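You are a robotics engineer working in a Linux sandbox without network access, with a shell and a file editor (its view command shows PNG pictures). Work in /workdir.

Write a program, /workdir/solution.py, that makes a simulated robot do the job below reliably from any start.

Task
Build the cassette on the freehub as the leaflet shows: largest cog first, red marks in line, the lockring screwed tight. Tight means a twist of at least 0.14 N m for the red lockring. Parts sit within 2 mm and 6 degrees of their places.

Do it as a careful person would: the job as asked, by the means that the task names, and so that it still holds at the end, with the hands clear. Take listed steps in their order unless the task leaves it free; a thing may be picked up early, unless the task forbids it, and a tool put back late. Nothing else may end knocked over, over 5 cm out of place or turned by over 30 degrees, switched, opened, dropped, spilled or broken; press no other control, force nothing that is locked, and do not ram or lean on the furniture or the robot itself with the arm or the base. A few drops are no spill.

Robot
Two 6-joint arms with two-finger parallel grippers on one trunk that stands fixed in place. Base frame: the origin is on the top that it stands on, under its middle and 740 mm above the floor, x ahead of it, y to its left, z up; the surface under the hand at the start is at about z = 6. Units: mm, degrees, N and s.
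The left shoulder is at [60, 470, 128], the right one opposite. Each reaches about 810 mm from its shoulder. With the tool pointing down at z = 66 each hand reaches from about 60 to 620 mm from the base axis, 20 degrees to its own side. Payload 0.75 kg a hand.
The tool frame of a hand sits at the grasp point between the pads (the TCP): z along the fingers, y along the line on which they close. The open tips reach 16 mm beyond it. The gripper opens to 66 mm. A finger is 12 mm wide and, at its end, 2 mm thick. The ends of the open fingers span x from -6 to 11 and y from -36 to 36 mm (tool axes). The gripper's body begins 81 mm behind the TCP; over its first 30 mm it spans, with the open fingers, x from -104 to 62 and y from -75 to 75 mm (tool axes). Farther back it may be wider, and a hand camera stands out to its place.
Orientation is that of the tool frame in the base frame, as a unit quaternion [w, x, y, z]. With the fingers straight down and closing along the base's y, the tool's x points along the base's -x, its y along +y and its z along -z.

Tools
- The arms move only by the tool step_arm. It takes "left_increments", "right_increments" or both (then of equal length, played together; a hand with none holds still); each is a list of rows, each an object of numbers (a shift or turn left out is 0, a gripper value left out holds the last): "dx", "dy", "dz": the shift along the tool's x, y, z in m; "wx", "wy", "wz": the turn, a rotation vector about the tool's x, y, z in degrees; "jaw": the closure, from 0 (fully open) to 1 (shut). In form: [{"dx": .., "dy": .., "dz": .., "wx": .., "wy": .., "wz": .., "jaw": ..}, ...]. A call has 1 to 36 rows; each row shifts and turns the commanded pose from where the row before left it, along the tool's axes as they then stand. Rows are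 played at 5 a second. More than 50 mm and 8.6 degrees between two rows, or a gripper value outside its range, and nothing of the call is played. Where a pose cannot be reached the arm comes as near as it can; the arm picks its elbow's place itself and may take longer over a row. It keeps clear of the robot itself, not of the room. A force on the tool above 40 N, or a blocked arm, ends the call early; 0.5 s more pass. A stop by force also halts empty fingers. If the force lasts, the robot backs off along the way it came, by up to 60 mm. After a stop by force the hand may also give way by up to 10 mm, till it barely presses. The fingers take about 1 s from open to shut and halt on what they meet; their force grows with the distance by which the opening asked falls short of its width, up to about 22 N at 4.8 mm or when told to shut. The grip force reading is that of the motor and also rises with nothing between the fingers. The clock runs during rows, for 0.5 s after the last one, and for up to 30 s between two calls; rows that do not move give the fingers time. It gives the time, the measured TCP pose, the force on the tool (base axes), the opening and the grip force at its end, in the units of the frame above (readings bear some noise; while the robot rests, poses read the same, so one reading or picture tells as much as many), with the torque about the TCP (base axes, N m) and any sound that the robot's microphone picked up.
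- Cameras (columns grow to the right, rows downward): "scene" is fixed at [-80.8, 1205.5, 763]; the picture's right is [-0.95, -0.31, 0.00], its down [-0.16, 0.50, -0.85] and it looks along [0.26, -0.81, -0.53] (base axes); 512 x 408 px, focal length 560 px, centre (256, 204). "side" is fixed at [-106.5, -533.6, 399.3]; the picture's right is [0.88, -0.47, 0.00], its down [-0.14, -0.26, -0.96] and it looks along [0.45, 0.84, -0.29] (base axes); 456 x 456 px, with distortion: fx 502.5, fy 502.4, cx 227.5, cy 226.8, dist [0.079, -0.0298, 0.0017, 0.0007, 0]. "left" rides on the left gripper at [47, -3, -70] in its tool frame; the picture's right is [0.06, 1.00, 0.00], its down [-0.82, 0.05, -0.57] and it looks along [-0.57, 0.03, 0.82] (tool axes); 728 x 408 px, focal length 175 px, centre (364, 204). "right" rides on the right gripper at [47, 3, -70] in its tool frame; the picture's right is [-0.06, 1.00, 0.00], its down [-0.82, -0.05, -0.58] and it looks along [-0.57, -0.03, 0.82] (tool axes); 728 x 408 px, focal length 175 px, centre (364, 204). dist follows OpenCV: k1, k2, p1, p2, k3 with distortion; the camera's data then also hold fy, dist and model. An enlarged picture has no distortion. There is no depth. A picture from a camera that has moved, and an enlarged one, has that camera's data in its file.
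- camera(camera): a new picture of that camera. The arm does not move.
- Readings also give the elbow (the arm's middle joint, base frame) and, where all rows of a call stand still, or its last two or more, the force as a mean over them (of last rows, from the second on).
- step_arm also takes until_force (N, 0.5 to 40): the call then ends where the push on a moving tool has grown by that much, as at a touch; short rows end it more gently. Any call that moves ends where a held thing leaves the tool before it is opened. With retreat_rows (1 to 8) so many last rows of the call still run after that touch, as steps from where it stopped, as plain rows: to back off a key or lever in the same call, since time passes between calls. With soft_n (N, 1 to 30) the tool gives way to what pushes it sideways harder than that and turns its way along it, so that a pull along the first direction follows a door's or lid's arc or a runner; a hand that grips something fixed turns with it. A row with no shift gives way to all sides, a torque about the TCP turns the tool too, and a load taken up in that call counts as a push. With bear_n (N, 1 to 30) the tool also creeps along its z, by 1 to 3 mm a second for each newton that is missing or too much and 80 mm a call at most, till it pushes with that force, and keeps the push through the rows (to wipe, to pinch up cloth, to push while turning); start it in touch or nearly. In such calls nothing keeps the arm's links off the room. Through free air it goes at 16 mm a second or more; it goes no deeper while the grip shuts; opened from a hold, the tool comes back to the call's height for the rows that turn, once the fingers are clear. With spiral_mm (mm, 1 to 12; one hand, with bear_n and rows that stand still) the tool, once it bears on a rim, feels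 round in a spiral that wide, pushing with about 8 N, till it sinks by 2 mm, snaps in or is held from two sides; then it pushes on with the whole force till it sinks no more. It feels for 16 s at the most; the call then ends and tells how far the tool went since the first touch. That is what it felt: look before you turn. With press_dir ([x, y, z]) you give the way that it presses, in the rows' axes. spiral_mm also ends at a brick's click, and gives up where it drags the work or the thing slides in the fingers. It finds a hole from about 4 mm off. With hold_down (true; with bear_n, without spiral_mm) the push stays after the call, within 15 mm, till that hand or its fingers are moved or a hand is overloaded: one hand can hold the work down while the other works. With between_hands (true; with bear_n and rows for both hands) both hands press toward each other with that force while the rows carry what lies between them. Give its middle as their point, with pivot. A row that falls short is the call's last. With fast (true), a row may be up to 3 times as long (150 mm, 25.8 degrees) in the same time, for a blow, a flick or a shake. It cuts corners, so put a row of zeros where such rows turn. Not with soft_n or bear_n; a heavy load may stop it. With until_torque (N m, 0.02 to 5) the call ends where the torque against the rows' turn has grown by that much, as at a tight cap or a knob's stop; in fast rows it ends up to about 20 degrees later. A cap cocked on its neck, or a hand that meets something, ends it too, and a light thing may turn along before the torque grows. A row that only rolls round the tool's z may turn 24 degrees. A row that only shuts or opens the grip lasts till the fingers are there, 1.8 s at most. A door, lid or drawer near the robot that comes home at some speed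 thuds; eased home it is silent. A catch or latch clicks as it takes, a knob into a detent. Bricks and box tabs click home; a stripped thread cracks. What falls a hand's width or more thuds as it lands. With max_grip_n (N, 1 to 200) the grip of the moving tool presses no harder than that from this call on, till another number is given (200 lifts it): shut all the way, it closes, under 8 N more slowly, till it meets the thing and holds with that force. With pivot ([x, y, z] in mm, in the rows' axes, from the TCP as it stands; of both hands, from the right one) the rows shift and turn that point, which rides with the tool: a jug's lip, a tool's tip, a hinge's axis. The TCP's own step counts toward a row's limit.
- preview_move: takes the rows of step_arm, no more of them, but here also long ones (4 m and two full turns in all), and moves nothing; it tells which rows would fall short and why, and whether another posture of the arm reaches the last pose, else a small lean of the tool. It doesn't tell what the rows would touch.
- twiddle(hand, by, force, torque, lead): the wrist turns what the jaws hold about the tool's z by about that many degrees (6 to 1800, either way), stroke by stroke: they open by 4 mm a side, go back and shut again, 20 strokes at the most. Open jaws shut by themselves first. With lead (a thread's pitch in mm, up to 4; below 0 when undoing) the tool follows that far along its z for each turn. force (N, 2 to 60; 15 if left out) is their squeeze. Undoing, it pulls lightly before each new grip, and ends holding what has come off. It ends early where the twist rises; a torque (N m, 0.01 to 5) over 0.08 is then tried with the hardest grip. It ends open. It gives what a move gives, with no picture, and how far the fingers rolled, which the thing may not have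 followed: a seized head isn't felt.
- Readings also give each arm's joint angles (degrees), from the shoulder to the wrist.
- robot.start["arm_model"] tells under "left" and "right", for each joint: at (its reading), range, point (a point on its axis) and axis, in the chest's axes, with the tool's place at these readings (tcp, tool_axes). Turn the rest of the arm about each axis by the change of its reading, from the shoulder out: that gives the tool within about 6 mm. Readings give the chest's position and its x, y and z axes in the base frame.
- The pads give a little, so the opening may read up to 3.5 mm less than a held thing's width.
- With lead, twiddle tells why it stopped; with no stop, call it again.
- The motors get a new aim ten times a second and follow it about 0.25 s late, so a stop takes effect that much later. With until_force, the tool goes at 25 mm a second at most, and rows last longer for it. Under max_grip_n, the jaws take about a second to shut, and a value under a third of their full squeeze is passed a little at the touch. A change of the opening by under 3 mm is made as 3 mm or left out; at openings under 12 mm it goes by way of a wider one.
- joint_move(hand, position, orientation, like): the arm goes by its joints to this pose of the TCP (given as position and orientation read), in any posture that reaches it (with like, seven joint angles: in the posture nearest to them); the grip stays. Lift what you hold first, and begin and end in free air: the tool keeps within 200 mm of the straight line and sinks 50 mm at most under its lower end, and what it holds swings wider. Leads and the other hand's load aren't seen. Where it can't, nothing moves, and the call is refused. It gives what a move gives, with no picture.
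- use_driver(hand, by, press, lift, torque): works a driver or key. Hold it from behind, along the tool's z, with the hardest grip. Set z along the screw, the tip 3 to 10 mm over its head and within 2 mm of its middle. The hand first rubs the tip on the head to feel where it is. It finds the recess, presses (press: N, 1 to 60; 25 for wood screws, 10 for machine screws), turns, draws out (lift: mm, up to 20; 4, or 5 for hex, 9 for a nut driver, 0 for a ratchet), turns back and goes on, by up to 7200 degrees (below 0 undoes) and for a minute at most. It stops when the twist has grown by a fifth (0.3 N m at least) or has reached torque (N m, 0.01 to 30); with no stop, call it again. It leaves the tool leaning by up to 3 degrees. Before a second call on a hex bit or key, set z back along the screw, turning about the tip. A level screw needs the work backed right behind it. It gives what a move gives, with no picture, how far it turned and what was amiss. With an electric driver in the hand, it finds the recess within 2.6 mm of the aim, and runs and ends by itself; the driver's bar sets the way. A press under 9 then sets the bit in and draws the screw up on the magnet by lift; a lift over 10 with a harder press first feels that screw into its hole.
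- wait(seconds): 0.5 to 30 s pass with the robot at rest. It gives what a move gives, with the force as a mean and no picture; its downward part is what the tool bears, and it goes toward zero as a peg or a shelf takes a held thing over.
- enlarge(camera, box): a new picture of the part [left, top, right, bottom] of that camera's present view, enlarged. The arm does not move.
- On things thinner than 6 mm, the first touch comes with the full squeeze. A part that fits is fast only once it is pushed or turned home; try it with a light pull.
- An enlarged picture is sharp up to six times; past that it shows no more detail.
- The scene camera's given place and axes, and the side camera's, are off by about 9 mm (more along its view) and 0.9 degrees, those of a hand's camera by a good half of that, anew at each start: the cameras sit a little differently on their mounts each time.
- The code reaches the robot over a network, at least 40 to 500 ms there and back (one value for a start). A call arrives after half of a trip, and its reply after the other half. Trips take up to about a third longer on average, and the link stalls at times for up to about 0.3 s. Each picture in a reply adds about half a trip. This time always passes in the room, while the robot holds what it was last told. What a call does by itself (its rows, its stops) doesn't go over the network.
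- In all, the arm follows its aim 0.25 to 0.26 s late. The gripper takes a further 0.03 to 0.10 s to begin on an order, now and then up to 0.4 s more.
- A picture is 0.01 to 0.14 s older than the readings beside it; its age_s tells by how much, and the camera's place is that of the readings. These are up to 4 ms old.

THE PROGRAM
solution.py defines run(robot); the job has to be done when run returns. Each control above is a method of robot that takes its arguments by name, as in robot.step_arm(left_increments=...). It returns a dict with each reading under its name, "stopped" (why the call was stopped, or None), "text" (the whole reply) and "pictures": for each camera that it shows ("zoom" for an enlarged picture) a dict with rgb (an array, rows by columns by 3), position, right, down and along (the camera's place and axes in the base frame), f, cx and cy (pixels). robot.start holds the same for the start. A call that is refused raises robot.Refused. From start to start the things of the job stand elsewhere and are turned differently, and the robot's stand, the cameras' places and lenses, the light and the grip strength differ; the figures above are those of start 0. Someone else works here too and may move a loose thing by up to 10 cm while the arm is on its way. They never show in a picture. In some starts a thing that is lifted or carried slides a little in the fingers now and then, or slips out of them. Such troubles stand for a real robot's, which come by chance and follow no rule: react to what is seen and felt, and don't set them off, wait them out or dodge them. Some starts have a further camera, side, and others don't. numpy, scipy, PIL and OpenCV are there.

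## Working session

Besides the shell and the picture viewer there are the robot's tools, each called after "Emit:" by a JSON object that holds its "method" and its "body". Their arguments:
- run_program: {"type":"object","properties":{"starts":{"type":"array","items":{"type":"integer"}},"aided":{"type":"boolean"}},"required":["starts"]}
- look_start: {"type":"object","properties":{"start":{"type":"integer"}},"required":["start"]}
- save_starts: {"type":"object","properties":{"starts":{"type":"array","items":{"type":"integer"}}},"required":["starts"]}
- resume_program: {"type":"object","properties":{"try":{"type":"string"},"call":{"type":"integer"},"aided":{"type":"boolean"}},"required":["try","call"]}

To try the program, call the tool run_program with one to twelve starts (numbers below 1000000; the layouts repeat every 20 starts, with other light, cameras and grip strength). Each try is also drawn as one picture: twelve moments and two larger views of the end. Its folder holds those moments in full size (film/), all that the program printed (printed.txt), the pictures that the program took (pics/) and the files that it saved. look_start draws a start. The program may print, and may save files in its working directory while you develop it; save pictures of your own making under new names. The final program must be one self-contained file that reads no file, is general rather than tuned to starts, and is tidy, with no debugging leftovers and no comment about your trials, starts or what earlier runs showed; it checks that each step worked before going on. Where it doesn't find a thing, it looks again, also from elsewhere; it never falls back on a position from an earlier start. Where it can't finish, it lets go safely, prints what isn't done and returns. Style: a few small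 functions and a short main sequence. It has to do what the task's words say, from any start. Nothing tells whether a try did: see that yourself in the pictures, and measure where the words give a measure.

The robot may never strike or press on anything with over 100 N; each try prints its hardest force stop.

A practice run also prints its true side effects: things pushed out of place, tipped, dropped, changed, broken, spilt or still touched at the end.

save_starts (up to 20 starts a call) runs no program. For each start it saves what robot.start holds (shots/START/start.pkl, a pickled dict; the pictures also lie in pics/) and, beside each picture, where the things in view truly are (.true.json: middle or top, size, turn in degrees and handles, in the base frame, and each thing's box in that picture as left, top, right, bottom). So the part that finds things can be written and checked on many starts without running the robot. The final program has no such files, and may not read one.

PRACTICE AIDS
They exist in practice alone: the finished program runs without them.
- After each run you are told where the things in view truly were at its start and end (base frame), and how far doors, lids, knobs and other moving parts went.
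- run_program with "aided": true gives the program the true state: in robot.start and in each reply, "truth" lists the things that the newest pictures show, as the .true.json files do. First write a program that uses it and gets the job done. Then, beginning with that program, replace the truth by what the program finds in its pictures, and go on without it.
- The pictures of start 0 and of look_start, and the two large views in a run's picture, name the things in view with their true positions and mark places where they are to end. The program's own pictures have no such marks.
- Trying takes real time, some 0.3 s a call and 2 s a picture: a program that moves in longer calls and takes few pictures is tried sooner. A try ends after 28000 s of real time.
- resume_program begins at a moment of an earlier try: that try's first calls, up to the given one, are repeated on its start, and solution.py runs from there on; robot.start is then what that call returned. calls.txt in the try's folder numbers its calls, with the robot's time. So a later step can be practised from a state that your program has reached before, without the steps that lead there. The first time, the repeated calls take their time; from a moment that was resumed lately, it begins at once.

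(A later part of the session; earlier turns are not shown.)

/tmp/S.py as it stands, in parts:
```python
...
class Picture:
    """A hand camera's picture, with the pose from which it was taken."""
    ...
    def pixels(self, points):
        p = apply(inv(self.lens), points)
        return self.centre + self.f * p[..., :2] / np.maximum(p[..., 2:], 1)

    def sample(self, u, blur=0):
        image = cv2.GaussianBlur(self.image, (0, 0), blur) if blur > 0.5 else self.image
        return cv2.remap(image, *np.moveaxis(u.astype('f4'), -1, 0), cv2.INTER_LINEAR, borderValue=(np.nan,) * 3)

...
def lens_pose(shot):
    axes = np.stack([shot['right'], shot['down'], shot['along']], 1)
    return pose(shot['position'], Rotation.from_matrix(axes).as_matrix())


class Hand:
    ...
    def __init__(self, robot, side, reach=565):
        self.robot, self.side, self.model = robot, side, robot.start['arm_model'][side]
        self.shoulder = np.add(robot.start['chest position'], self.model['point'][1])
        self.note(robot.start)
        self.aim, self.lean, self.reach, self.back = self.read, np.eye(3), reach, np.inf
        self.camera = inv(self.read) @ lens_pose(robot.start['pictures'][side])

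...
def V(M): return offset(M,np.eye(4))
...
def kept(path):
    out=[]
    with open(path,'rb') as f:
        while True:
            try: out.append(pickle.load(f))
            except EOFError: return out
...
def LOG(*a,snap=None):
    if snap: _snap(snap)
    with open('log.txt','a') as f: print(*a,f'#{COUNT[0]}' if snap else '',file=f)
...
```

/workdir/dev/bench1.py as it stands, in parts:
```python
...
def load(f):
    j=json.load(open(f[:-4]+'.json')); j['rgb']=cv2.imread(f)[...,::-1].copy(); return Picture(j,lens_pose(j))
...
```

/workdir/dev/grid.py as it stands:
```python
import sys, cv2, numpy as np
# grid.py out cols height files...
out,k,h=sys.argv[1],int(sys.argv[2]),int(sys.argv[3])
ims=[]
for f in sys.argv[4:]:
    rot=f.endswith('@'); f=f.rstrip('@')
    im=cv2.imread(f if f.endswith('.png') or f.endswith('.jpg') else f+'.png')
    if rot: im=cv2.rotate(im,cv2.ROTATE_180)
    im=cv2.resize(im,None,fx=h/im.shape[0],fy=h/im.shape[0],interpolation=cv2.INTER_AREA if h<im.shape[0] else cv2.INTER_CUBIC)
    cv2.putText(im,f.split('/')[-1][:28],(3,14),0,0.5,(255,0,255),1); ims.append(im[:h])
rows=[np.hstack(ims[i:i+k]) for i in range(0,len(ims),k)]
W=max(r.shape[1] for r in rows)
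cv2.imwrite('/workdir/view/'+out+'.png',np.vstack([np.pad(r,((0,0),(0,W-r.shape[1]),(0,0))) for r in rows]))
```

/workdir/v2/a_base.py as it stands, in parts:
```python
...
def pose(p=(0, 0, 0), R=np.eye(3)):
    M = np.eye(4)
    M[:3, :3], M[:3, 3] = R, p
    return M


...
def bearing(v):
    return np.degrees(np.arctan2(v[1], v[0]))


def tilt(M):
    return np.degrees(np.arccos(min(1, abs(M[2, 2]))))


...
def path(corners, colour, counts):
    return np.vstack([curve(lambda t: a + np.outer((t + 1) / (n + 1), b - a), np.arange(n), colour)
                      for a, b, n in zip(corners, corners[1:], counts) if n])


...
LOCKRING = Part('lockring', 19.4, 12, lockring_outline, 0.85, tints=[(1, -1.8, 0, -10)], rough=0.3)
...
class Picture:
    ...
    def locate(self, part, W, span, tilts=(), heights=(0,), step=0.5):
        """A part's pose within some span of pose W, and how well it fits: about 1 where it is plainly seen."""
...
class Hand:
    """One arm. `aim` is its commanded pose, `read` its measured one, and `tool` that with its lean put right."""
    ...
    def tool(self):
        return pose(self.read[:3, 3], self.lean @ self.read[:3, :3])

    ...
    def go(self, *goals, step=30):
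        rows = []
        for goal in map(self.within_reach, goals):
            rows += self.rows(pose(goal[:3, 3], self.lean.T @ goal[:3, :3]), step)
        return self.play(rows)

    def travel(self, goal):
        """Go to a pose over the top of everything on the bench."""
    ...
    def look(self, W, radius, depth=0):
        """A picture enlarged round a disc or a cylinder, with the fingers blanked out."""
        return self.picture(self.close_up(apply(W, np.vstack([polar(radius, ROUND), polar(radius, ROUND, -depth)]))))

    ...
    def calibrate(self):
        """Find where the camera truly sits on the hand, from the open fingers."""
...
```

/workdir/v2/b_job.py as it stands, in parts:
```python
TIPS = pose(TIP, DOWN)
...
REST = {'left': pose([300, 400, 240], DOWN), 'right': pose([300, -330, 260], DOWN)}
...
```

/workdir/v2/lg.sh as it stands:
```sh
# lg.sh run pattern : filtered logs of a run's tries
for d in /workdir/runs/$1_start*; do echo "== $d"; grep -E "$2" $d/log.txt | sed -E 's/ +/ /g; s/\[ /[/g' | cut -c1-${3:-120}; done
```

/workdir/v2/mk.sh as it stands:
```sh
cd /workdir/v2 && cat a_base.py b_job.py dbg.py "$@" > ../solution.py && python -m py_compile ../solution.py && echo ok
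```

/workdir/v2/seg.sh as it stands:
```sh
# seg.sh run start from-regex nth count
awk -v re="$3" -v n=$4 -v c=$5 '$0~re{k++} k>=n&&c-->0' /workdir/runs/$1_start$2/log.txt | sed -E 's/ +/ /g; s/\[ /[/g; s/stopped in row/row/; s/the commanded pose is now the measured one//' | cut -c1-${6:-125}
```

View /workdir/view/out.png

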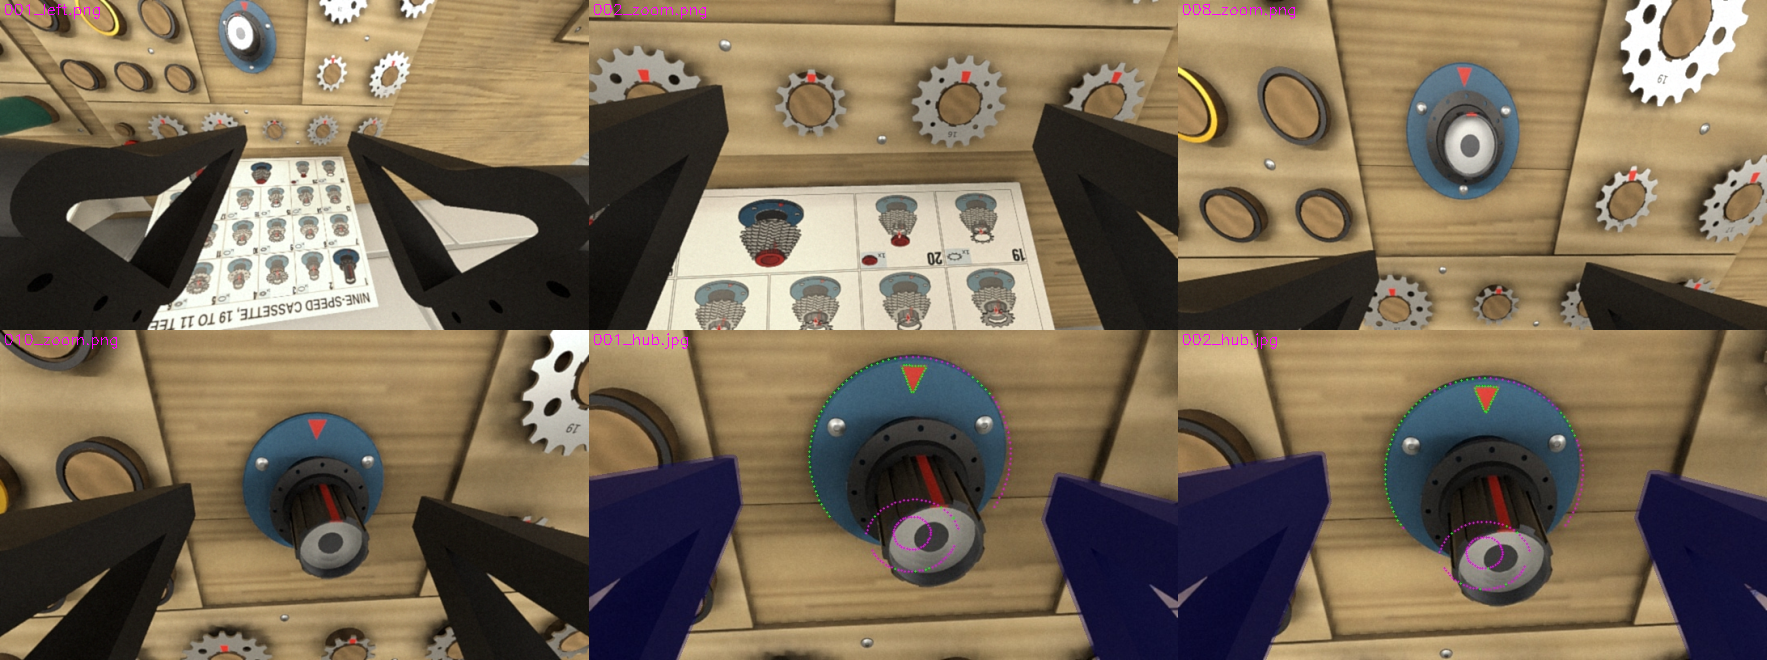

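```bash
cd /workdir; sh v2/seg.sh 041 18 "^lockring" 1 40 170 | grep -v "scan.* 0\.[0-3]"; cat runs/041_start18/printed.txt | tail -5; ls runs/041_start18/film; cat > /tmp/tr.py <<'E'
import sys,pickle,numpy as np
sys.path.insert(0,'/tmp')
from S import *
T=kept(sys.argv[1]+'/trace.pkl')
for i,t in enumerate(T):
    if t[0]==sys.argv[2] and float(sys.argv[3])<t[1]<float(sys.argv[4]):
        M=t[3]@TIPS
        print(i,t[1],M[:3,3].round(0),'hd %.0f'%bearing(M[:3,0]),'tilt %.0f'%tilt(M),'F',t[5],t[6],t[8])
E
cat v2/a_base.py v2/b_job.py v2/dbg.py > /tmp/S.py; python /tmp/tr.py runs/041_start18 right 60 999
```

```text
lockring 0 110.6 48 
 scan [236.4 114.96 21.21 6.88 -13.88 -0.13] 0 #10
 scan [281.28 222.41 44.32 33.79 27.94 -0.61] 0 #11
 scan [302.73 147.37 8.97 -14.97 1.53 -0.2 ] 0 #13
 scan [552.34 205.38 2.97 1.15 2.62 -0. ] 0 #14
 scan [469.29 -92.93 2.03 1.67 -5. 0. ] 0.59 #18
 found [464.88 -89.15 10.76 20.09 -2.24 -0.29] 0.9 #19
 near [473.03 -85.07 18.1 24.63 -6.5 -0.87] 0 grip [0. 0. 0. 8.51 -12.48 79.75] #20
 found [464.31 -89.21 11.08 20.39 -2.15 -0.27] 0.9 #21
 near [472.03 -86.95 20.9 21.89 -1.65 -0.13] 0.87 grip [-0. -0. 0. 8.19 -12.34 79.78] 
 near [471.88 -87.01 21.07 22.89 -0.6 -0.12] 0.91 grip [-0. -0. 0. 8.19 -12.34 79.78] #22
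 down False 7 [0.57 -1.53 -6.77] [-11.4 -6.5 1.3] 
 lifted [-4.14 -0.12 2.7 -9.44 12.36 -79.72] 0.91 37.0 #23
 set down [294.7 21.67 36.69 -0.11 -0.12 60.13] [0.5 1.2 5. ] 37.0 
 found [291.8 24. 28.96 -0.72 -0.1 60. ] 1.03 #24
 near [291.43 23.91 31.18 -0.15 0.8 60.01] 1.06 grip [0. 0. 0. 0.72 0.1 -60. ] 
 near [291.32 24.01 31.35 -0.08 1.06 59.99] 1.11 grip [0. 0. 0. 0.72 0.1 -60. ] #25
 down True 8 [-0.5 -0.41 0.25] [4.7 -9.5 -3.7] 
 lifted [-1.03 0.07 8.46 -1.14 -0.85 60.11] 0.94 37.5 #26
 held [-0.63 0.1 8.01 -0.26 -0.92 0.01] 0.96 #27
 hub [310.31 211.94 70.37 0.38 0.39 -0.65] 0.68 miss [-0.03 -0.83 11.72 -0.34 -0.4 -0.03] 106 
 held [-0.6 0.1 7.92 -0.1 -0.9 0.01] 0.76 
 hub [310.17 211.64 70.22 0.53 0.45 -0.73] 0.72 miss [0.58 0.05 0.61 0.01 -0.1 0.03] 107 #28
 held [-0.62 0.09 7.96 -0.11 -0.89 0.01] 0.81 
 hub [310.03 211.9 69.87 0.45 0.34 -0.69] 0.72 miss [0.21 -0.1 -0.28 0.33 0.13 -0.01] 118 
 RELEASE lockring [0.21 -0.1 -0.28 0.33 0.13 -0.01] up 1.5 tool [0.88 1.36 -0.7 ] 2 
 hub [311.37 210.97 70.76 0. 0. -0.67] 0.51 
 LOCK [0.51 0.48 6.24 -0.19 -0.88 0.03] 0.95 #29
 stroke [310.27 212.09 77.32 0.02 -0.47 -0.64] 0.91 37.7 False 24.10000000000001 [-0.04, -0.09, 0.0] [6.2 -5.3 -0.1] [] #30
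 turned 278.70000000000005 [0.15, 0.13, 0.0] [5.5 -8. -0.3] [] 
 stroke [310.21 211.93 77.55 -0.05 -0.51 -0.64] 0.87 38.0 False 23.799999999999997 [0.14, -0.07, -0.01] [3. -2.1 -2.2] [] #31
 turned 557.3000000000001 [0.03, -0.07, 0.09] [3.5 -4.9 0.2] [] 
 stroke [310.47 212.02 76.45 0.19 -0.42 -0.64] 0.9 37.5 False 23.5 [0.03, 0.15, 0.11] [-5.1 5.1 0.9] [] #32
 turned 835.8000000000001 [0.19, -0.13, 0.07] [-5.7 2.9 4.9] [] 
 stroke [310.41 212.42 75.64 0.12 -0.37 -0.64] 0.91 37.7 False 23.5 [0.14, 0.31, 0.15] [10.6 -9.3 -0.1] [] #33
00_0s.png
01_23s.png
02_48s.png
03_73s.png
04_91s.png
05_118s.png
06_147s.png
07_185s.png
08_218s.png
09_256s.png
10_318s.png
11_370s.png
13 65.4 [295.  24.  65.] hd -0 tilt 1 F [1.3 1.8 5.1] 66.0 go
14 69.5 [ 294. -329.  242.] hd 0 tilt 5 F [7.3 3.7 0.8] 66.0 go
52 142.8 [473. -93.  53.] hd -1 tilt 10 F [-0.4  0.4  4.7] 66.0 go
53 147.3 [462. -98.  44.] hd 76 tilt 35 F [-3.2 -2.5  3.4] 66.0 go
54 148.7 [463. -98.  44.] hd 76 tilt 35 F [-3.2 -2.3  3.7] 51.1 jaws
55 149.6 [468. -98.  34.] hd 77 tilt 35 F [-7.4 -8.2  8.8] 51.1 settle
56 150.6 [471. -95.  33.] hd 76 tilt 36 F [-5.5 -6.1  9.8] 51.1 settle
57 151.5 [470. -96.  31.] hd 76 tilt 35 F [ 7.4 -0.3 19.8] 51.1 settle
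58 152.5 [470. -99.  27.] hd 76 tilt 34 F [ 6.3 -2.1 18.1] 51.1 settle
59 157.2 [ 293. -328.  242.] hd 0 tilt 5 F [ 4.2  3.2 -1.8] 51.1 go
61 162.3 [468. -89.  61.] hd -1 tilt 8 F [1.4 0.6 4.5] 51.1 go
62 165.6 [462. -98.  42.] hd 76 tilt 35 F [-1.3 -0.2  2.3] 51.1 go
63 166.7 [462. -98.  42.] hd 76 tilt 35 F [-0.6 -0.2  1.6] 51.1 jaws
64 167.7 [462. -94.  28.] hd 76 tilt 35 F [-4.2 -3.5  4.4] 51.1 settle
65 168.7 [462. -95.  25.] hd 76 tilt 34 F [-8.9 -6.1  2.6] 51.1 settle
66 170.4 [468. -90.  27.] hd 76 tilt 36 F [-10.7  -7.    1. ] 51.1 settle
67 171.3 [470. -90.  26.] hd 76 tilt 36 F [-10.6  -7.    2.5] 51.1 settle
68 172.3 [470. -89.  25.] hd 76 tilt 36 F [-10.5  -7.    1.9] 51.1 settle
69 173.4 [471. -83.  20.] hd 75 tilt 37 F [-10.8  -6.4   2.6] 51.1 settle
70 174.4 [471. -83.  16.] hd 75 tilt 37 F [-8.4 -3.5  2.5] 51.1 settle
71 175.3 [469. -85.  11.] hd 74 tilt 37 F [9.1 4.6 4. ] 50.6 settle
72 176.3 [469. -86.  11.] hd 75 tilt 37 F [-0.7 -0.4 -2.1] 51.1 settle
73 177.2 [470. -85.  18.] hd 74 tilt 37 F [ 4.8  2.9 -7.2] 51.1 settle
74 178.2 [470. -82.  22.] hd 75 tilt 38 F [-11.4  -6.5   1.3] 51.1 settle
75 179.6 [472. -82.  22.] hd 75 tilt 38 F [-11.1  -6.2   2.5] 37.0 jaws
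76 181.3 [468. -84.  28.] hd 74 tilt 37 F [ 2.7  1.8 -8. ] 37.0 push
77 182.9 [469. -84.  44.] hd 74 tilt 37 F [ 1.9  1.4 -8.2] 37.0 push
78 184.9 [418. -84.  87.] hd 74 tilt 36 F [13.1  8.1 -3. ] 37.0 go
79 187.7 [295.  28.  61.] hd 61 tilt 14 F [-1.1 -0.7  4.5] 37.0 go
80 189.3 [296.  26.  41.] hd 61 tilt 14 F [0.8 1.4 5.1] 37.0 settle
81 190.2 [295.  25.  39.] hd 61 tilt 14 F [ -6.1 -11.6  -0.5] 37.0 settle
82 191.2 [296.  27.  46.] hd 61 tilt 15 F [ 3.5  7.7 -4.8] 37.0 settle
83 192.2 [298.  29.  47.] hd 60 tilt 15 F [3.  2.6 3.5] 37.0 settle
84 193.3 [296.  26.  35.] hd 61 tilt 15 F [0.5 1.2 5. ] 37.0 settle
85 194.7 [295.  26.  34.] hd 61 tilt 15 F [-0.6 -0.6  3.3] 55.0 jaws
86 195.8 [293.  22.  38.] hd 61 tilt 13 F [ 0.  -1.  -5.3] 55.0 push
87 196.8 [293.  23.  52.] hd 61 tilt 13 F [ 0.6  1.2 -6.4] 55.0 push
88 198.2 [293.  23.  53.] hd 61 tilt 13 F [ 1.6  1.1 -7.6] 66.0 jaws
89 202.1 [ 294. -328.  242.] hd 0 tilt 5 F [8.5 4.9 3.2] 66.0 go
```

```bash
cd /workdir; ls shots; cat > /tmp/m.py <<'E'
import sys,pickle,numpy as np,cv2
sys.path.insert(0,'/tmp')
from S import *
ims=[]
for n in range(20):
    s=pickle.load(open(f'shots/{n}/start.pkl','rb'))
    sh=s['pictures']['right']; p=Picture(sh,lens_pose(sh))
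    xs,ys=np.meshgrid(np.arange(650,250,-1.5),np.arange(60,-340,-1.5),indexing='ij')
    g=np.dstack([xs,ys,0*xs]); im=np.nan_to_num(p.sample(p.pixels(g))).astype('u1')[...,::-1].copy()
    cv2.putText(im,f"{n} {np.round(sh['position']).astype(int)}",(3,14),0,0.45,(255,0,255),1); ims.append(im)
cv2.imwrite('view/out.png',np.vstack([np.hstack(ims[i:i+5]) for i in range(0,20,5)]))
E
python /tmp/m.py
```

```text
0
1
10
11
12
13
14
15
16
17
18
19
2
3
4
5
6
7
8
9
```

View /workdir/view/out.png

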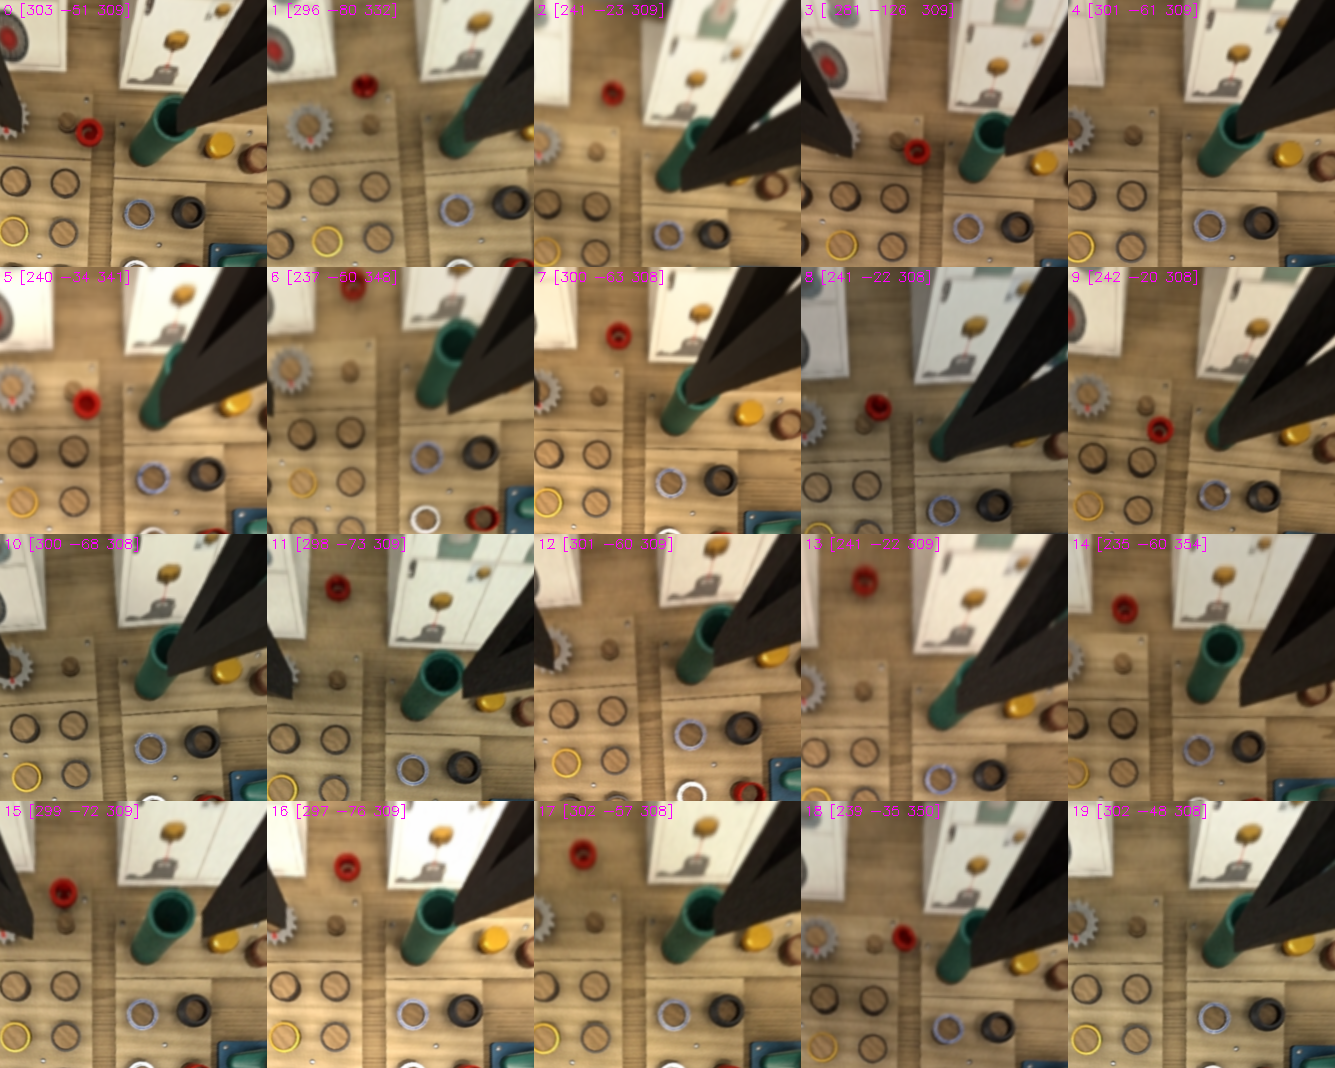

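```bash
cd /workdir; for s in 6 11; do sh v2/seg.sh 041 $s "^lockring" 1 60 150 | grep -v "scan.* 0\.[0-3]" | grep -v "scan.*\] 0 " | head -16; python /tmp/tr.py runs/041_start$s right 80 999 | head -14; done
```

```text
lockring 0 165.7 66 
 scan [581.8 -35.97 6.1 -0.26 -1.49 0. ] 1.01 #27
 found [634.96 -54.95 11.21 -7.21 16.16 -0.23] 0.23 #28
 found [598.27 -80.12 13.49 -1.38 34.53 0.37] 0 #30
74 227.6 [589. -35.  54.] hd -2 tilt 43 F [-13.6 -15.2   1.6] 66.0 go
75 234.2 [ 296. -329.  243.] hd 0 tilt 5 F [5.1 3.7 2.5] 66.0 go
77 242.1 [586. -34.  54.] hd -1 tilt 43 F [-14.2 -15.3   1.6] 66.0 go
78 248.9 [ 298. -330.  243.] hd 0 tilt 5 F [8.1 5.4 4.4] 66.0 go
lockring 0 167.0 67 
 scan [602.43 -38.32 5.68 -0.77 -1.54 0. ] 1.0 #27
 found [647.05 -53.65 3.4 1.72 -1.68 0. ] 0.81 #28
 STOP right row 3 (right hand): the arm was blocked (upper arm on something outside);  [605.3, -55.4, 32.2] 
 near [655.61 -56.21 9.56 2.22 -2.27 -0. ] 0 grip [0. 0. 0. -1.65 -39.31 0.59] #29
 found [698.11 -55.54 9.66 5.9 -7.9 0.13] 0.65 #30
 LAG right [40.52 -20.67 -47.94 -2.8 2.91 -1.57] [648.6 -42.1 87.9 -36.25 135.27 19.03] [-11.3 -2. 8.9] 
 near [705.62 -49.8 5.76 2.37 -2.31 0.19] 0.86 grip [0. 0. 0. 7.07 -30.79 29.56] 
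 LAG right [64.71 -25.07 -47.18 -4.93 7.34 -3.14] [635.8 -29.3 75.9 -38.41 136.31 18.38] [-9.7 -5.8 4.6] 
 near [704.17 -49.61 5.85 2.57 -2.14 -0.22] 0.85 grip [0. 0. 0. 7.07 -30.79 29.56] #31
 LAG right [66.28 -25.11 -55.95 -4.15 7.11 -3.58] [633.4 -28.5 72.9 -39.28 136.73 17.98] [-0.1 0.5 8.8] 
 down False 7 [72.79 -29.75 -42.32] [11.4 9.8 2.9] 
 no grip 0.0 
 found [706.05 -57.56 3.92 1.95 -2.19 -0. ] 0.83 #32
 STOP right row 3 (right hand): the arm was blocked (upper arm on something outside);  [614.4, -56.3, 24.7] 
 near [704.32 -55.45 3.01 2.16 -2.09 0. ] 0.85 grip [0. 0. -0. -1.88 -38.81 0.66] 
75 228.8 [571. -31.  61.] hd -5 tilt 36 F [-12.5 -11.2   4.5] 66.0 go
76 232.1 [583. -51.  39.] hd -1 tilt 37 F [-0.3 -0.2  3.4] 66.0 go
77 233.6 [583. -55.  35.] hd -1 tilt 36 F [-11.  -12.    0.3] 51.0 jaws
78 236.0 [612. -56.  16.] hd 1 tilt 36 F [19.5 18.4 -4.7] 51.0 settle
79 237.1 [608. -53.  19.] hd 2 tilt 36 F [21.1 22.2 -2.6] 51.0 settle
80 242.9 [ 289. -333.  249.] hd 1 tilt 4 F [6.5 2.9 2.2] 51.0 go
82 248.9 [587. -49.  74.] hd -5 tilt 37 F [-7.8 -9.2  1.9] 51.0 go
83 252.8 [624. -52.  65.] hd 28 tilt 40 F [-18.8 -12.4   1.5] 51.0 go
84 254.1 [625. -52.  65.] hd 28 tilt 40 F [-17.4 -11.6   0.2] 51.0 jaws
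85 255.2 [655. -37.  72.] hd 28 tilt 42 F [-11.3  -2.    8.9] 50.6 settle
86 256.2 [648. -30.  68.] hd 28 tilt 41 F [-8.3 -3.7  4.5] 50.8 play
87 257.3 [642. -25.  60.] hd 30 tilt 40 F [ 9.8 10.3  6.8] 50.8 settle
88 259.3 [642. -24.  60.] hd 30 tilt 40 F [-9.7 -5.8  4.6] 51.0 settle
89 260.3 [641. -25.  59.] hd 30 tilt 40 F [-7.9 -6.   5.6] 51.0 play
```

```bash
cd /workdir; ls runs/041_start6/*.jpg | tail -12;  python dev/grid.py out 4 300 runs/041_start6/027_scan.jpg runs/041_start6/028_found.jpg runs/041_start6/029_*.jpg runs/041_start6/030_found.jpg runs/041_start11/027_scan.jpg runs/041_start11/028_found.jpg runs/041_start11/029_near.jpg runs/041_start11/030_found.jpg
```

```text
runs/041_start6/079_scan.jpg
runs/041_start6/080_scan.jpg
runs/041_start6/081_scan.jpg
runs/041_start6/082_scan.jpg
runs/041_start6/083_scan.jpg
runs/041_start6/084_scan.jpg
runs/041_start6/085_scan.jpg
runs/041_start6/086_scan.jpg
runs/041_start6/087_scan.jpg
runs/041_start6/088_scan.jpg
runs/041_start6/089_scan.jpg
runs/041_start6/090_scan.jpg
```

View /workdir/view/out.png

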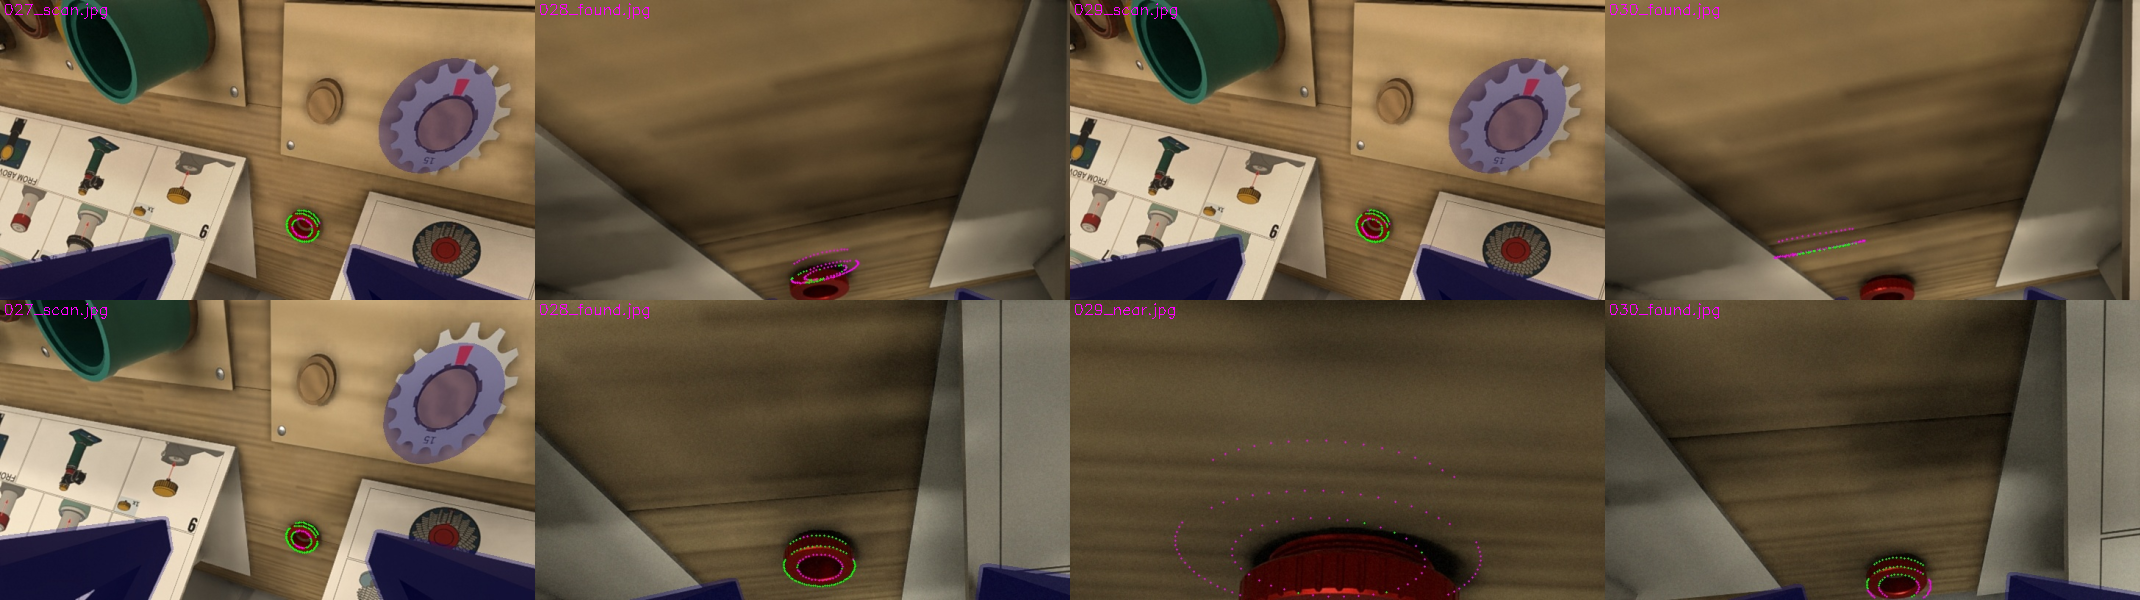

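```bash
cd /workdir; cat > /tmp/j.py <<'E'
import re,glob,sys
def nums(l): return [float(x) for x in re.findall(r'-?\d+\.\d*',l[l.index('['):l.index(']')])]
for d in sorted(glob.glob('runs/039_*')+glob.glob('runs/04[01]_*'),key=lambda d:int(d.split('start')[1])%20):
    on=False; out=[]
    for l in open(d+'/log.txt'):
        if l.startswith('lockring'): on=True
        s=l.strip()
        if on and s.startswith(('scan','found')):
            q=float(l[l.index(']')+1:].split()[0]); v=nums(l)
            if q>.55: out.append('%s(%.0f,%.0f,%.0f)%.1f'%(s[0],*v[:3],q))
        if on and s.startswith('lifted'): break
    if out: print(d[5:],' '.join(out[:5]))
E
python /tmp/j.py; tail -5 runs/041_start6/printed.txt; cat runs/041_start6/calls.txt | sed -n 70,100p | tr '\n' ';'
```

```text
039_start20 s(448,-61,12)1.0 f(445,-67,14)0.9
040_start0 s(450,-62,10)1.0 f(439,-68,14)1.0
040_start1 s(514,-77,13)0.7 f(513,-89,15)0.8
040_start2 s(562,-64,9)1.0 f(559,-72,4)0.8
041_start2 s(563,-64,8)1.0 f(558,-70,5)0.8
039_start23 s(435,-129,13)1.1 f(439,-122,15)1.0
040_start3 s(437,-131,7)1.0 f(439,-121,15)1.0
040_start4 s(102,74,16)1.0 f(107,69,10)1.0
039_start25 s(439,-61,11)1.0 f(434,-59,11)1.0
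040_start5 s(440,-61,10)1.0 f(433,-64,17)0.9
041_start6 s(582,-36,6)1.0 s(580,-35,9)1.0
040_start6 s(582,-36,7)1.0
039_start27 s(549,-76,8)1.0 f(550,-72,6)0.8
040_start7 s(550,-77,6)1.0 f(550,-71,6)0.8
040_start8 s(429,-67,11)0.8 f(422,-58,19)0.9
039_start29 s(416,-67,9)0.9 f(418,-63,19)0.9
040_start9 s(416,-68,8)0.9 f(417,-64,18)0.9
041_start10 s(203,236,3)1.1 f(204,234,8)1.0
041_start11 s(602,-38,6)1.0 f(647,-54,3)0.8 f(698,-56,10)0.7 f(706,-58,4)0.8 f(707,-55,4)0.9
041_start12 s(116,39,10)1.0 f(119,38,7)1.0
041_start13 s(563,-45,5)0.9 f(560,-39,10)0.8
041_start14 s(541,-46,3)0.9 f(537,-44,8)0.8
041_start16 s(546,-54,6)1.1 f(545,-59,8)0.8
041_start17 s(557,-21,8)1.0 f(545,-17,13)0.8
041_start18 s(469,-93,2)0.6 f(465,-89,11)0.9 f(464,-89,11)0.9
041_start19 s(359,181,4)1.0 f(356,180,7)1.0
70 131.2 s step_arm;71 134.2 s step_arm;72 136.9 s step_arm;73 139.7 s step_arm;74 142.2 s step_arm;75 144.7 s step_arm;76 147.3 s step_arm;77 149.6 s step_arm;78 152.0 s step_arm;79 154.3 s step_arm;80 156.5 s step_arm;81 158.4 s step_arm;82 158.6 s enlarge;83 160.3 s step_arm;84 161.4 s step_arm;85 162.6 s step_arm;86 163.9 s step_arm;87 165.7 s step_arm;88 165.9 s enlarge;89 168.0 s step_arm;90 168.3 s enlarge;91 174.2 s step_arm;92 174.4 s enlarge;93 181.7 s step_arm;94 181.9 s enlarge;95 187.0 s step_arm;96 187.2 s enlarge;97 191.9 s step_arm;98 192.2 s enlarge;99 198.6 s step_arm;100 198.8 s enlarge;
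```

```bash
cd /workdir; python - <<'E'
import cv2,numpy as np,glob,json
ims=[]
for s in (6,11):
    im=cv2.imread(f'runs/041_start{s}/027_scan.jpg'); h,w=im.shape[:2]
    c=im[int(h*.4):,int(w*.38):int(w*.75)]; c=cv2.resize(c,None,fx=2.2,fy=2.2,interpolation=cv2.INTER_CUBIC); ims.append(np.clip(c*1.4,0,255).astype('u1'))
cv2.imwrite('view/out.png',np.hstack(ims))
E
sed -n 100,125p runs/041_start6/calls.txt | tr '\n' ';'; ls runs/041_start6/film runs/041_start11/film; ls runs/041_start6/pics | tail -50 | grep png | tr '\n' ' '
```

```text
100 198.8 s enlarge;101 205.3 s step_arm;102 205.5 s enlarge;103 212.3 s step_arm;104 212.5 s enlarge;105 218.0 s step_arm;106 218.2 s enlarge;107 223.0 s step_arm;108 227.6 s step_arm;109 227.8 s enlarge;110 234.2 s step_arm;111 237.6 s step_arm;112 242.1 s step_arm;113 242.3 s enlarge;114 248.9 s step_arm;115 251.6 s step_arm;116 251.8 s enlarge;117 257.9 s step_arm;118 258.1 s enlarge;119 265.6 s step_arm;120 265.9 s enlarge;121 270.9 s step_arm;122 271.1 s enlarge;123 275.6 s step_arm;124 275.9 s enlarge;125 282.2 s step_arm;runs/041_start11/film:
00_0s.png
01_24s.png
02_53s.png
03_76s.png
04_92s.png
05_111s.png
06_141s.png
07_167s.png
08_201s.png
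09_243s.png
10_303s.png
11_346s.png

runs/041_start6/film:
00_0s.png
01_25s.png
02_50s.png
03_70s.png
04_96s.png
05_115s.png
06_145s.png
07_174s.png
08_228s.png
09_276s.png
10_351s.png
11_411s.png
150_zoom.png 152_zoom.png 155_zoom.png 157_zoom.png 159_zoom.png 162_zoom.png 164_zoom.png 166_zoom.png 169_zoom.png 171_zoom.png 173_zoom.png 176_zoom.png 178_zoom.png 180_zoom.png 183_zoom.png 185_zoom.png 187_zoom.png 189_zoom.png 192_zoom.png 194_zoom.png 196_zoom.png 198_zoom.png 201_zoom.png 203_zoom.png 205_zoom.png 
```

View /workdir/view/out.png

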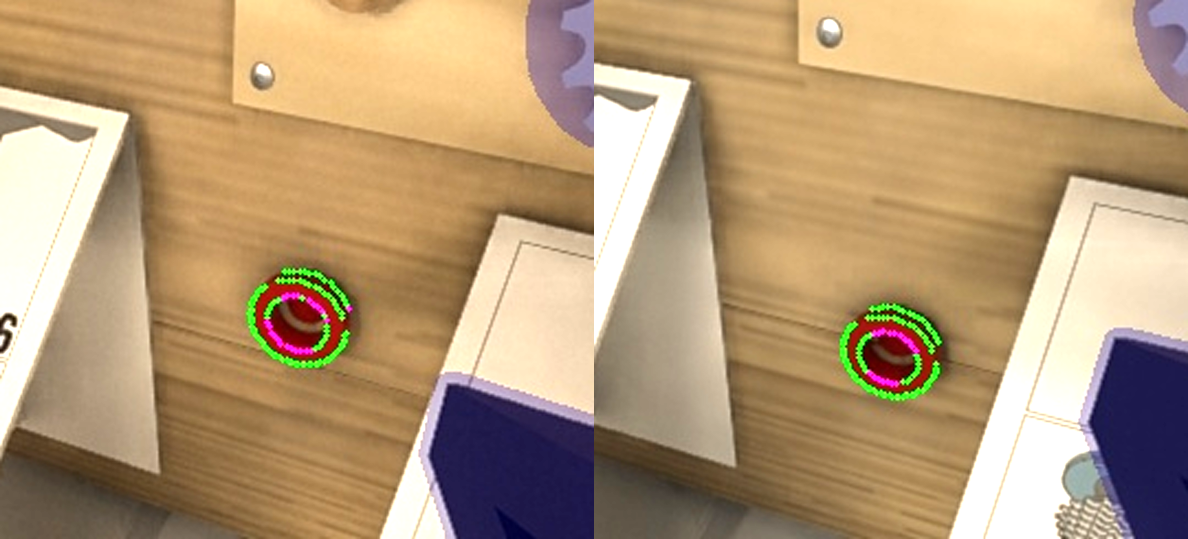

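```bash
cd /workdir; cat > v2/x7.py <<'E'
def run(robot):
    left, right = Hand(robot, 'left'), Hand(robot, 'right', 580)
    right.calibrate()
    left.travel(REST['left'])
    right.back=440
    W=pose([590,-40,12])
    for x,z in ((400,200),(450,170),(500,150),(540,135),(580,135),(580,115),(580,95),(580,75),(580,55),(580,45)):
        right.go(pose([x,-40,z])@inv(TIPS))
        pic=right.look(pose([620,-40,0]),100)
        M,q=pic.locate(LOCKRING,pose([620,-40,12]),100,(),(-6,0,6),1)
        LOG(x,z,V(right.tool@TIPS),V(M),q,right.force,right.joints,snap='f')
E
sh v2/mk.sh x7.py
```

```text
ok
```

Emit:
{"method": "run_program", "body": {"starts": [6,11]}}

```text
start 6: the program ran to its end; ended at 21 s after 23 calls; force stops 0; side effects: none; picture: runs/042_start6/film.png
truly, at the start (base frame, mm): gold base shim middle [295.0, 30.0, 21.0], turned -90.0 degrees; nineteen-tooth cog middle [245.0, 355.0, 21.0], turned -98.0 degrees; black cog spacer middle [225.0, 100.0, 21.0], turned -90.0 degrees; eighteen-tooth cog middle [455.0, 145.0, 21.0], turned -91.0 degrees; black cog spacer middle [225.0, 30.0, 21.0], turned -90.0 degrees; seventeen-tooth cog middle [350.0, 465.0, 21.0], turned -84.0 degrees; black cog spacer middle [225.0, -40.0, 21.0], turned -90.0 degrees; sixteen-tooth cog middle [455.0, 355.0, 21.0], turned -94.0 degrees; black cog spacer middle [295.0, 100.0, 21.0], turned -90.0 degrees; fifteen-tooth cog middle [455.0, 45.0, 21.0], turned -87.0 degrees; black cog spacer middle [295.0, -40.0, 21.0], turned -90.0 degrees; fourteen-tooth cog middle [455.0, 465.0, 21.0], turned -97.0 degrees; black cog spacer middle [365.0, 100.0, 21.0], turned -90.0 degrees; thirteen-tooth cog middle [245.0, 465.0, 21.0], turned -90.0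 degrees; black cog spacer middle [365.0, 30.0, 21.0], turned -90.0 degrees; twelve-tooth cog middle [350.0, 355.0, 21.0], turned -83.0 degrees
truly, at the end (base frame, mm): gold base shim middle [295.0, 30.0, 21.0], turned -90.0 degrees; nineteen-tooth cog middle [245.0, 355.0, 21.0], turned -98.0 degrees; black cog spacer middle [225.0, 100.0, 21.0], turned -90.0 degrees; eighteen-tooth cog middle [455.0, 145.0, 21.0], turned -91.0 degrees; black cog spacer middle [225.0, 30.0, 21.0], turned -90.0 degrees; seventeen-tooth cog middle [350.0, 465.0, 21.0], turned -84.0 degrees; black cog spacer middle [225.0, -40.0, 21.0], turned -90.0 degrees; sixteen-tooth cog middle [455.0, 355.0, 21.0], turned -94.0 degrees; black cog spacer middle [295.0, 100.0, 21.0], turned -90.0 degrees; fifteen-tooth cog middle [455.0, 45.0, 21.0], turned -87.0 degrees; black cog spacer middle [295.0, -40.0, 21.0], turned -90.0 degrees; fourteen-tooth cog middle [455.0, 465.0, 21.0], turned -97.0 degrees; black cog spacer middle [365.0, 100.0, 21.0], turned -90.0 degrees; thirteen-tooth cog middle [245.0, 465.0, 21.0], turned -90.0 degrees; black cog spacer middle [365.0, 30.0, 21.0], turned -90.0 degrees; twelve-tooth cog middle [350.0, 355.0, 21.0], turned -83.0 degrees

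start 11: the program ran to its end; ended at 19 s after 23 calls; force stops 0; side effects: cas leaflet is still touched; picture: runs/042_start11/film.png
truly, at the start (base frame, mm): gold base shim middle [295.0, 30.0, 21.0], turned -90.0 degrees; nineteen-tooth cog middle [245.0, 355.0, 21.0], turned -98.0 degrees; black cog spacer middle [225.0, 100.0, 21.0], turned -90.0 degrees; eighteen-tooth cog middle [455.0, 145.0, 21.0], turned -91.0 degrees; black cog spacer middle [225.0, 30.0, 21.0], turned -90.0 degrees; seventeen-tooth cog middle [350.0, 465.0, 21.0], turned -84.0 degrees; black cog spacer middle [225.0, -40.0, 21.0], turned -90.0 degrees; sixteen-tooth cog middle [455.0, 355.0, 21.0], turned -94.0 degrees; black cog spacer middle [295.0, 100.0, 21.0], turned -90.0 degrees; fifteen-tooth cog middle [455.0, 45.0, 21.0], turned -87.0 degrees; black cog spacer middle [295.0, -40.0, 21.0], turned -90.0 degrees; fourteen-tooth cog middle [455.0, 465.0, 21.0], turned -97.0 degrees; black cog spacer middle [365.0, 100.0, 21.0], turned -90.0 degrees; thirteen-tooth cog middle [245.0, 465.0, 21.0], turned -90.0 degrees; black cog spacer middle [365.0, 30.0, 21.0], turned -90.0 degrees; twelve-tooth cog middle [350.0, 355.0, 21.0], turned -83.0 degrees
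truly, at the end (base frame, mm): gold base shim middle [295.0, 30.0, 21.0], turned -90.0 degrees; nineteen-tooth cog middle [245.0, 355.0, 21.0], turned -98.0 degrees; black cog spacer middle [225.0, 100.0, 21.0], turned -90.0 degrees; eighteen-tooth cog middle [455.0, 145.0, 21.0], turned -91.0 degrees; black cog spacer middle [225.0, 30.0, 21.0], turned -90.0 degrees; seventeen-tooth cog middle [350.0, 465.0, 21.0], turned -84.0 degrees; black cog spacer middle [225.0, -40.0, 21.0], turned -90.0 degrees; sixteen-tooth cog middle [455.0, 355.0, 21.0], turned -94.0 degrees; black cog spacer middle [295.0, 100.0, 21.0], turned -90.0 degrees; fifteen-tooth cog middle [455.0, 45.0, 21.0], turned -87.0 degrees; black cog spacer middle [295.0, -40.0, 21.0], turned -90.0 degrees; fourteen-tooth cog middle [455.0, 465.0, 21.0], turned -97.0 degrees; black cog spacer middle [365.0, 100.0, 21.0], turned -90.0 degrees; thirteen-tooth cog middle [245.0, 465.0, 21.0], turned -90.0 degrees; black cog spacer middle [365.0, 30.0, 21.0], turned -90.0 degrees; twelve-tooth cog middle [350.0, 355.0, 21.0], turned -83.0 degrees
```

```bash
cd /workdir; sh v2/lg.sh 042 . 190; python dev/grid.py out 5 200 runs/042_start6/0{02,04,06,08,10}_f.jpg runs/042_start11/0{02,04,06,08,10}_f.jpg
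```

```text
== /workdir/runs/042_start11
400 200 [402.6 -37.34 205.76 11.15 -8.62 0. ] [573.62 -40.39 3.65 1.17 -2.78 -0. ] 0.5977229601518027 [-6.8 -8.2 -1.2] [51.2, 31.9, 0.0, 45.4, 0.2, 88.6, 51.1] #1
450 170 [454.53 -36.95 175. 11.63 -14.86 -0.81] [578.09 -40.91 3.88 1.64 -2.59 -0.01] 0.5692599620493359 [-3.3 -4.4 2.1] [48.6, 35.6, 0.0, 46.0, -3.6, 80.0, 49.5] #2
500 150 [506.33 -35.58 152.97 9.26 -26.62 -1.39] [591.26 -43.7 -4.74 2.01 3.04 -0.01] 0.8538899430740038 [2.1 2.8 4.2] [48.6, 39.3, 0.0, 46.2, -14.4, 70.3, 52.0] #3
540 135 [548.8 -37.4 137.56 6.06 -36.73 -1.52] [587.47 -44.39 2.84 1.77 -2.37 -0.01] 0.5787476280834914 [-12.4 -13.3 -1.7] [48.7, 43.4, 0.0, 45.1, -25.6, 63.8, 55.9] #4
580 135 [563.5 -37.06 139.58 6.67 -39.91 -1.99] [589.56 -44.39 1.14 1.58 -3.42 -0.01] 0.6310160427807487 [-8.2 -6.8 0.5] [48.3, 44.5, 0.0, 44.1, -28.2, 61.4, 57.3] #5
580 115 [574.8 -38.4 118.48 6.55 -39.91 -2.11] [591.35 -45.35 2.98 1.48 -2.94 -0.02] 0.6138107416879796 [-10.6 -10. 1.4] [47.3, 46.7, 0.0, 44.0, -28.4, 59.1, 57.6] #6
580 95 [581.17 -36.19 101.52 6.91 -40.16 -1.99] [592.83 -45.98 2.15 1.19 -2.94 -0.01] 0.6261859582542695 [1.5 1. 4.2] [47.0, 48.4, 0.0, 44.2, -28.9, 56.8, 58.4] #7
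580 75 [584.97 -32.26 87.89 7.38 -40.52 -2.11] [593.61 -46.64 2.16 0.92 -3.06 -0.01] 0.5977229601518027 [-7. -6.7 6.5] [46.9, 49.9, 0.0, 44.2, -29.4, 55.0, 59.5] #8
580 55 [588.91 -29.79 72.68 7.97 -41.02 -2.11] [594.52 -47.83 2.81 1.08 -2.74 -0. ] 0.6072106261859582 [-5.1 0.4 10.7] [46.8, 51.4, 0.0, 44.7, -30.3, 52.6, 60.9] #9
580 45 [588.47 -29.58 62.27 7.97 -40.91 -1.99] [594.75 -48.51 3. 1.37 -2.65 -0. ] 0.5787476280834914 [-1.4 2.2 8.7] [46.8, 51.7, 0.0, 46.0, -30.9, 51.2, 61.8] #10
== /workdir/runs/042_start6
400 200 [400.99 -36.68 205.15 11.02 -8.61 0. ] [591.68 -61.88 10.04 -4.92 -4.12 0. ] 0.967741935483871 [-5.7 -6.6 -0.7] [51.4, 31.7, 0.0, 45.9, 0.1, 88.4, 51.4] #1
450 170 [452.62 -36.31 176.53 12.09 -14.85 -0.81] [588.37 -59.68 7.27 -5.1 -4.02 -0.01] 0.8918406072106262 [2.1 3. 6. ] [48.7, 34.9, 0.0, 46.9, -3.3, 79.3, 49.5] #2
500 150 [506.32 -36.64 149.92 9.03 -25.93 -1.5 ] [586.2 -57.78 7.92 -5.24 -4.06 0.01] 0.8254269449715371 [-14.9 -16.4 -5.4] [48.4, 39.5, 0.0, 46.1, -14.1, 70.6, 51.7] #3
540 135 [550.51 -39.64 134.56 5.95 -36.73 -1.75] [585.66 -55.1 8.72 -5.01 -2.63 -0. ] 0.8064516129032258 [-14.5 -17.3 -5. ] [48.4, 43.4, 0.0, 45.6, -25.7, 63.3, 56.2] #4
580 135 [561.66 -37.93 133.91 6.43 -39.4 -2.1 ] [585.89 -54.19 9. -5.19 -2.76 -0. ] 0.8064516129032258 [-14.3 -15.2 -3.1] [48.3, 44.2, 0.0, 45.4, -28.2, 61.0, 57.8] #5
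580 115 [571.06 -38.53 115.31 6.43 -39.4 -2.1 ] [583.96 -52.46 9.18 -4.96 -4.11 0. ] 0.7685009487666034 [-13.1 -14.4 -2.2] [47.5, 46.3, 0.0, 45.2, -28.4, 59.0, 58.1] #6
580 95 [577.98 -36.4 99.08 6.91 -39.8 -2.34] [583.36 -50.8 9.03 -4.82 -2.6 0.01] 0.8254269449715371 [-1. -1.4 2.8] [47.2, 48.1, 0.0, 45.2, -28.9, 56.7, 59.1] #7
580 75 [585.01 -37.2 76.23 6.55 -39.55 -2.22] [582.41 -48.75 9.04 -5.12 -2.71 -0. ] 0.8159392789373815 [-8.3 -8.7 1.7] [46.6, 50.4, 0.0, 45.1, -29.3, 54.8, 59.7] #8
580 55 [589.51 -36.1 55.83 6.55 -39.55 -2.22] [580.87 -46.61 9.53 -5.2 -4.3 -0. ] 0.8918406072106262 [-11.2 -11.8 1.1] [46.3, 52.5, 0.0, 45.0, -29.8, 53.0, 60.5] #9
580 45 [590.88 -34.9 48.78 6.91 -39.8 -2.34] [580.33 -45.71 9.83 -5.14 -4.02 -0.01] 0.872865275142315 [-1.7 -0.4 4.4] [46.3, 53.0, 0.0, 45.5, -30.3, 51.7, 61.4] #10
```

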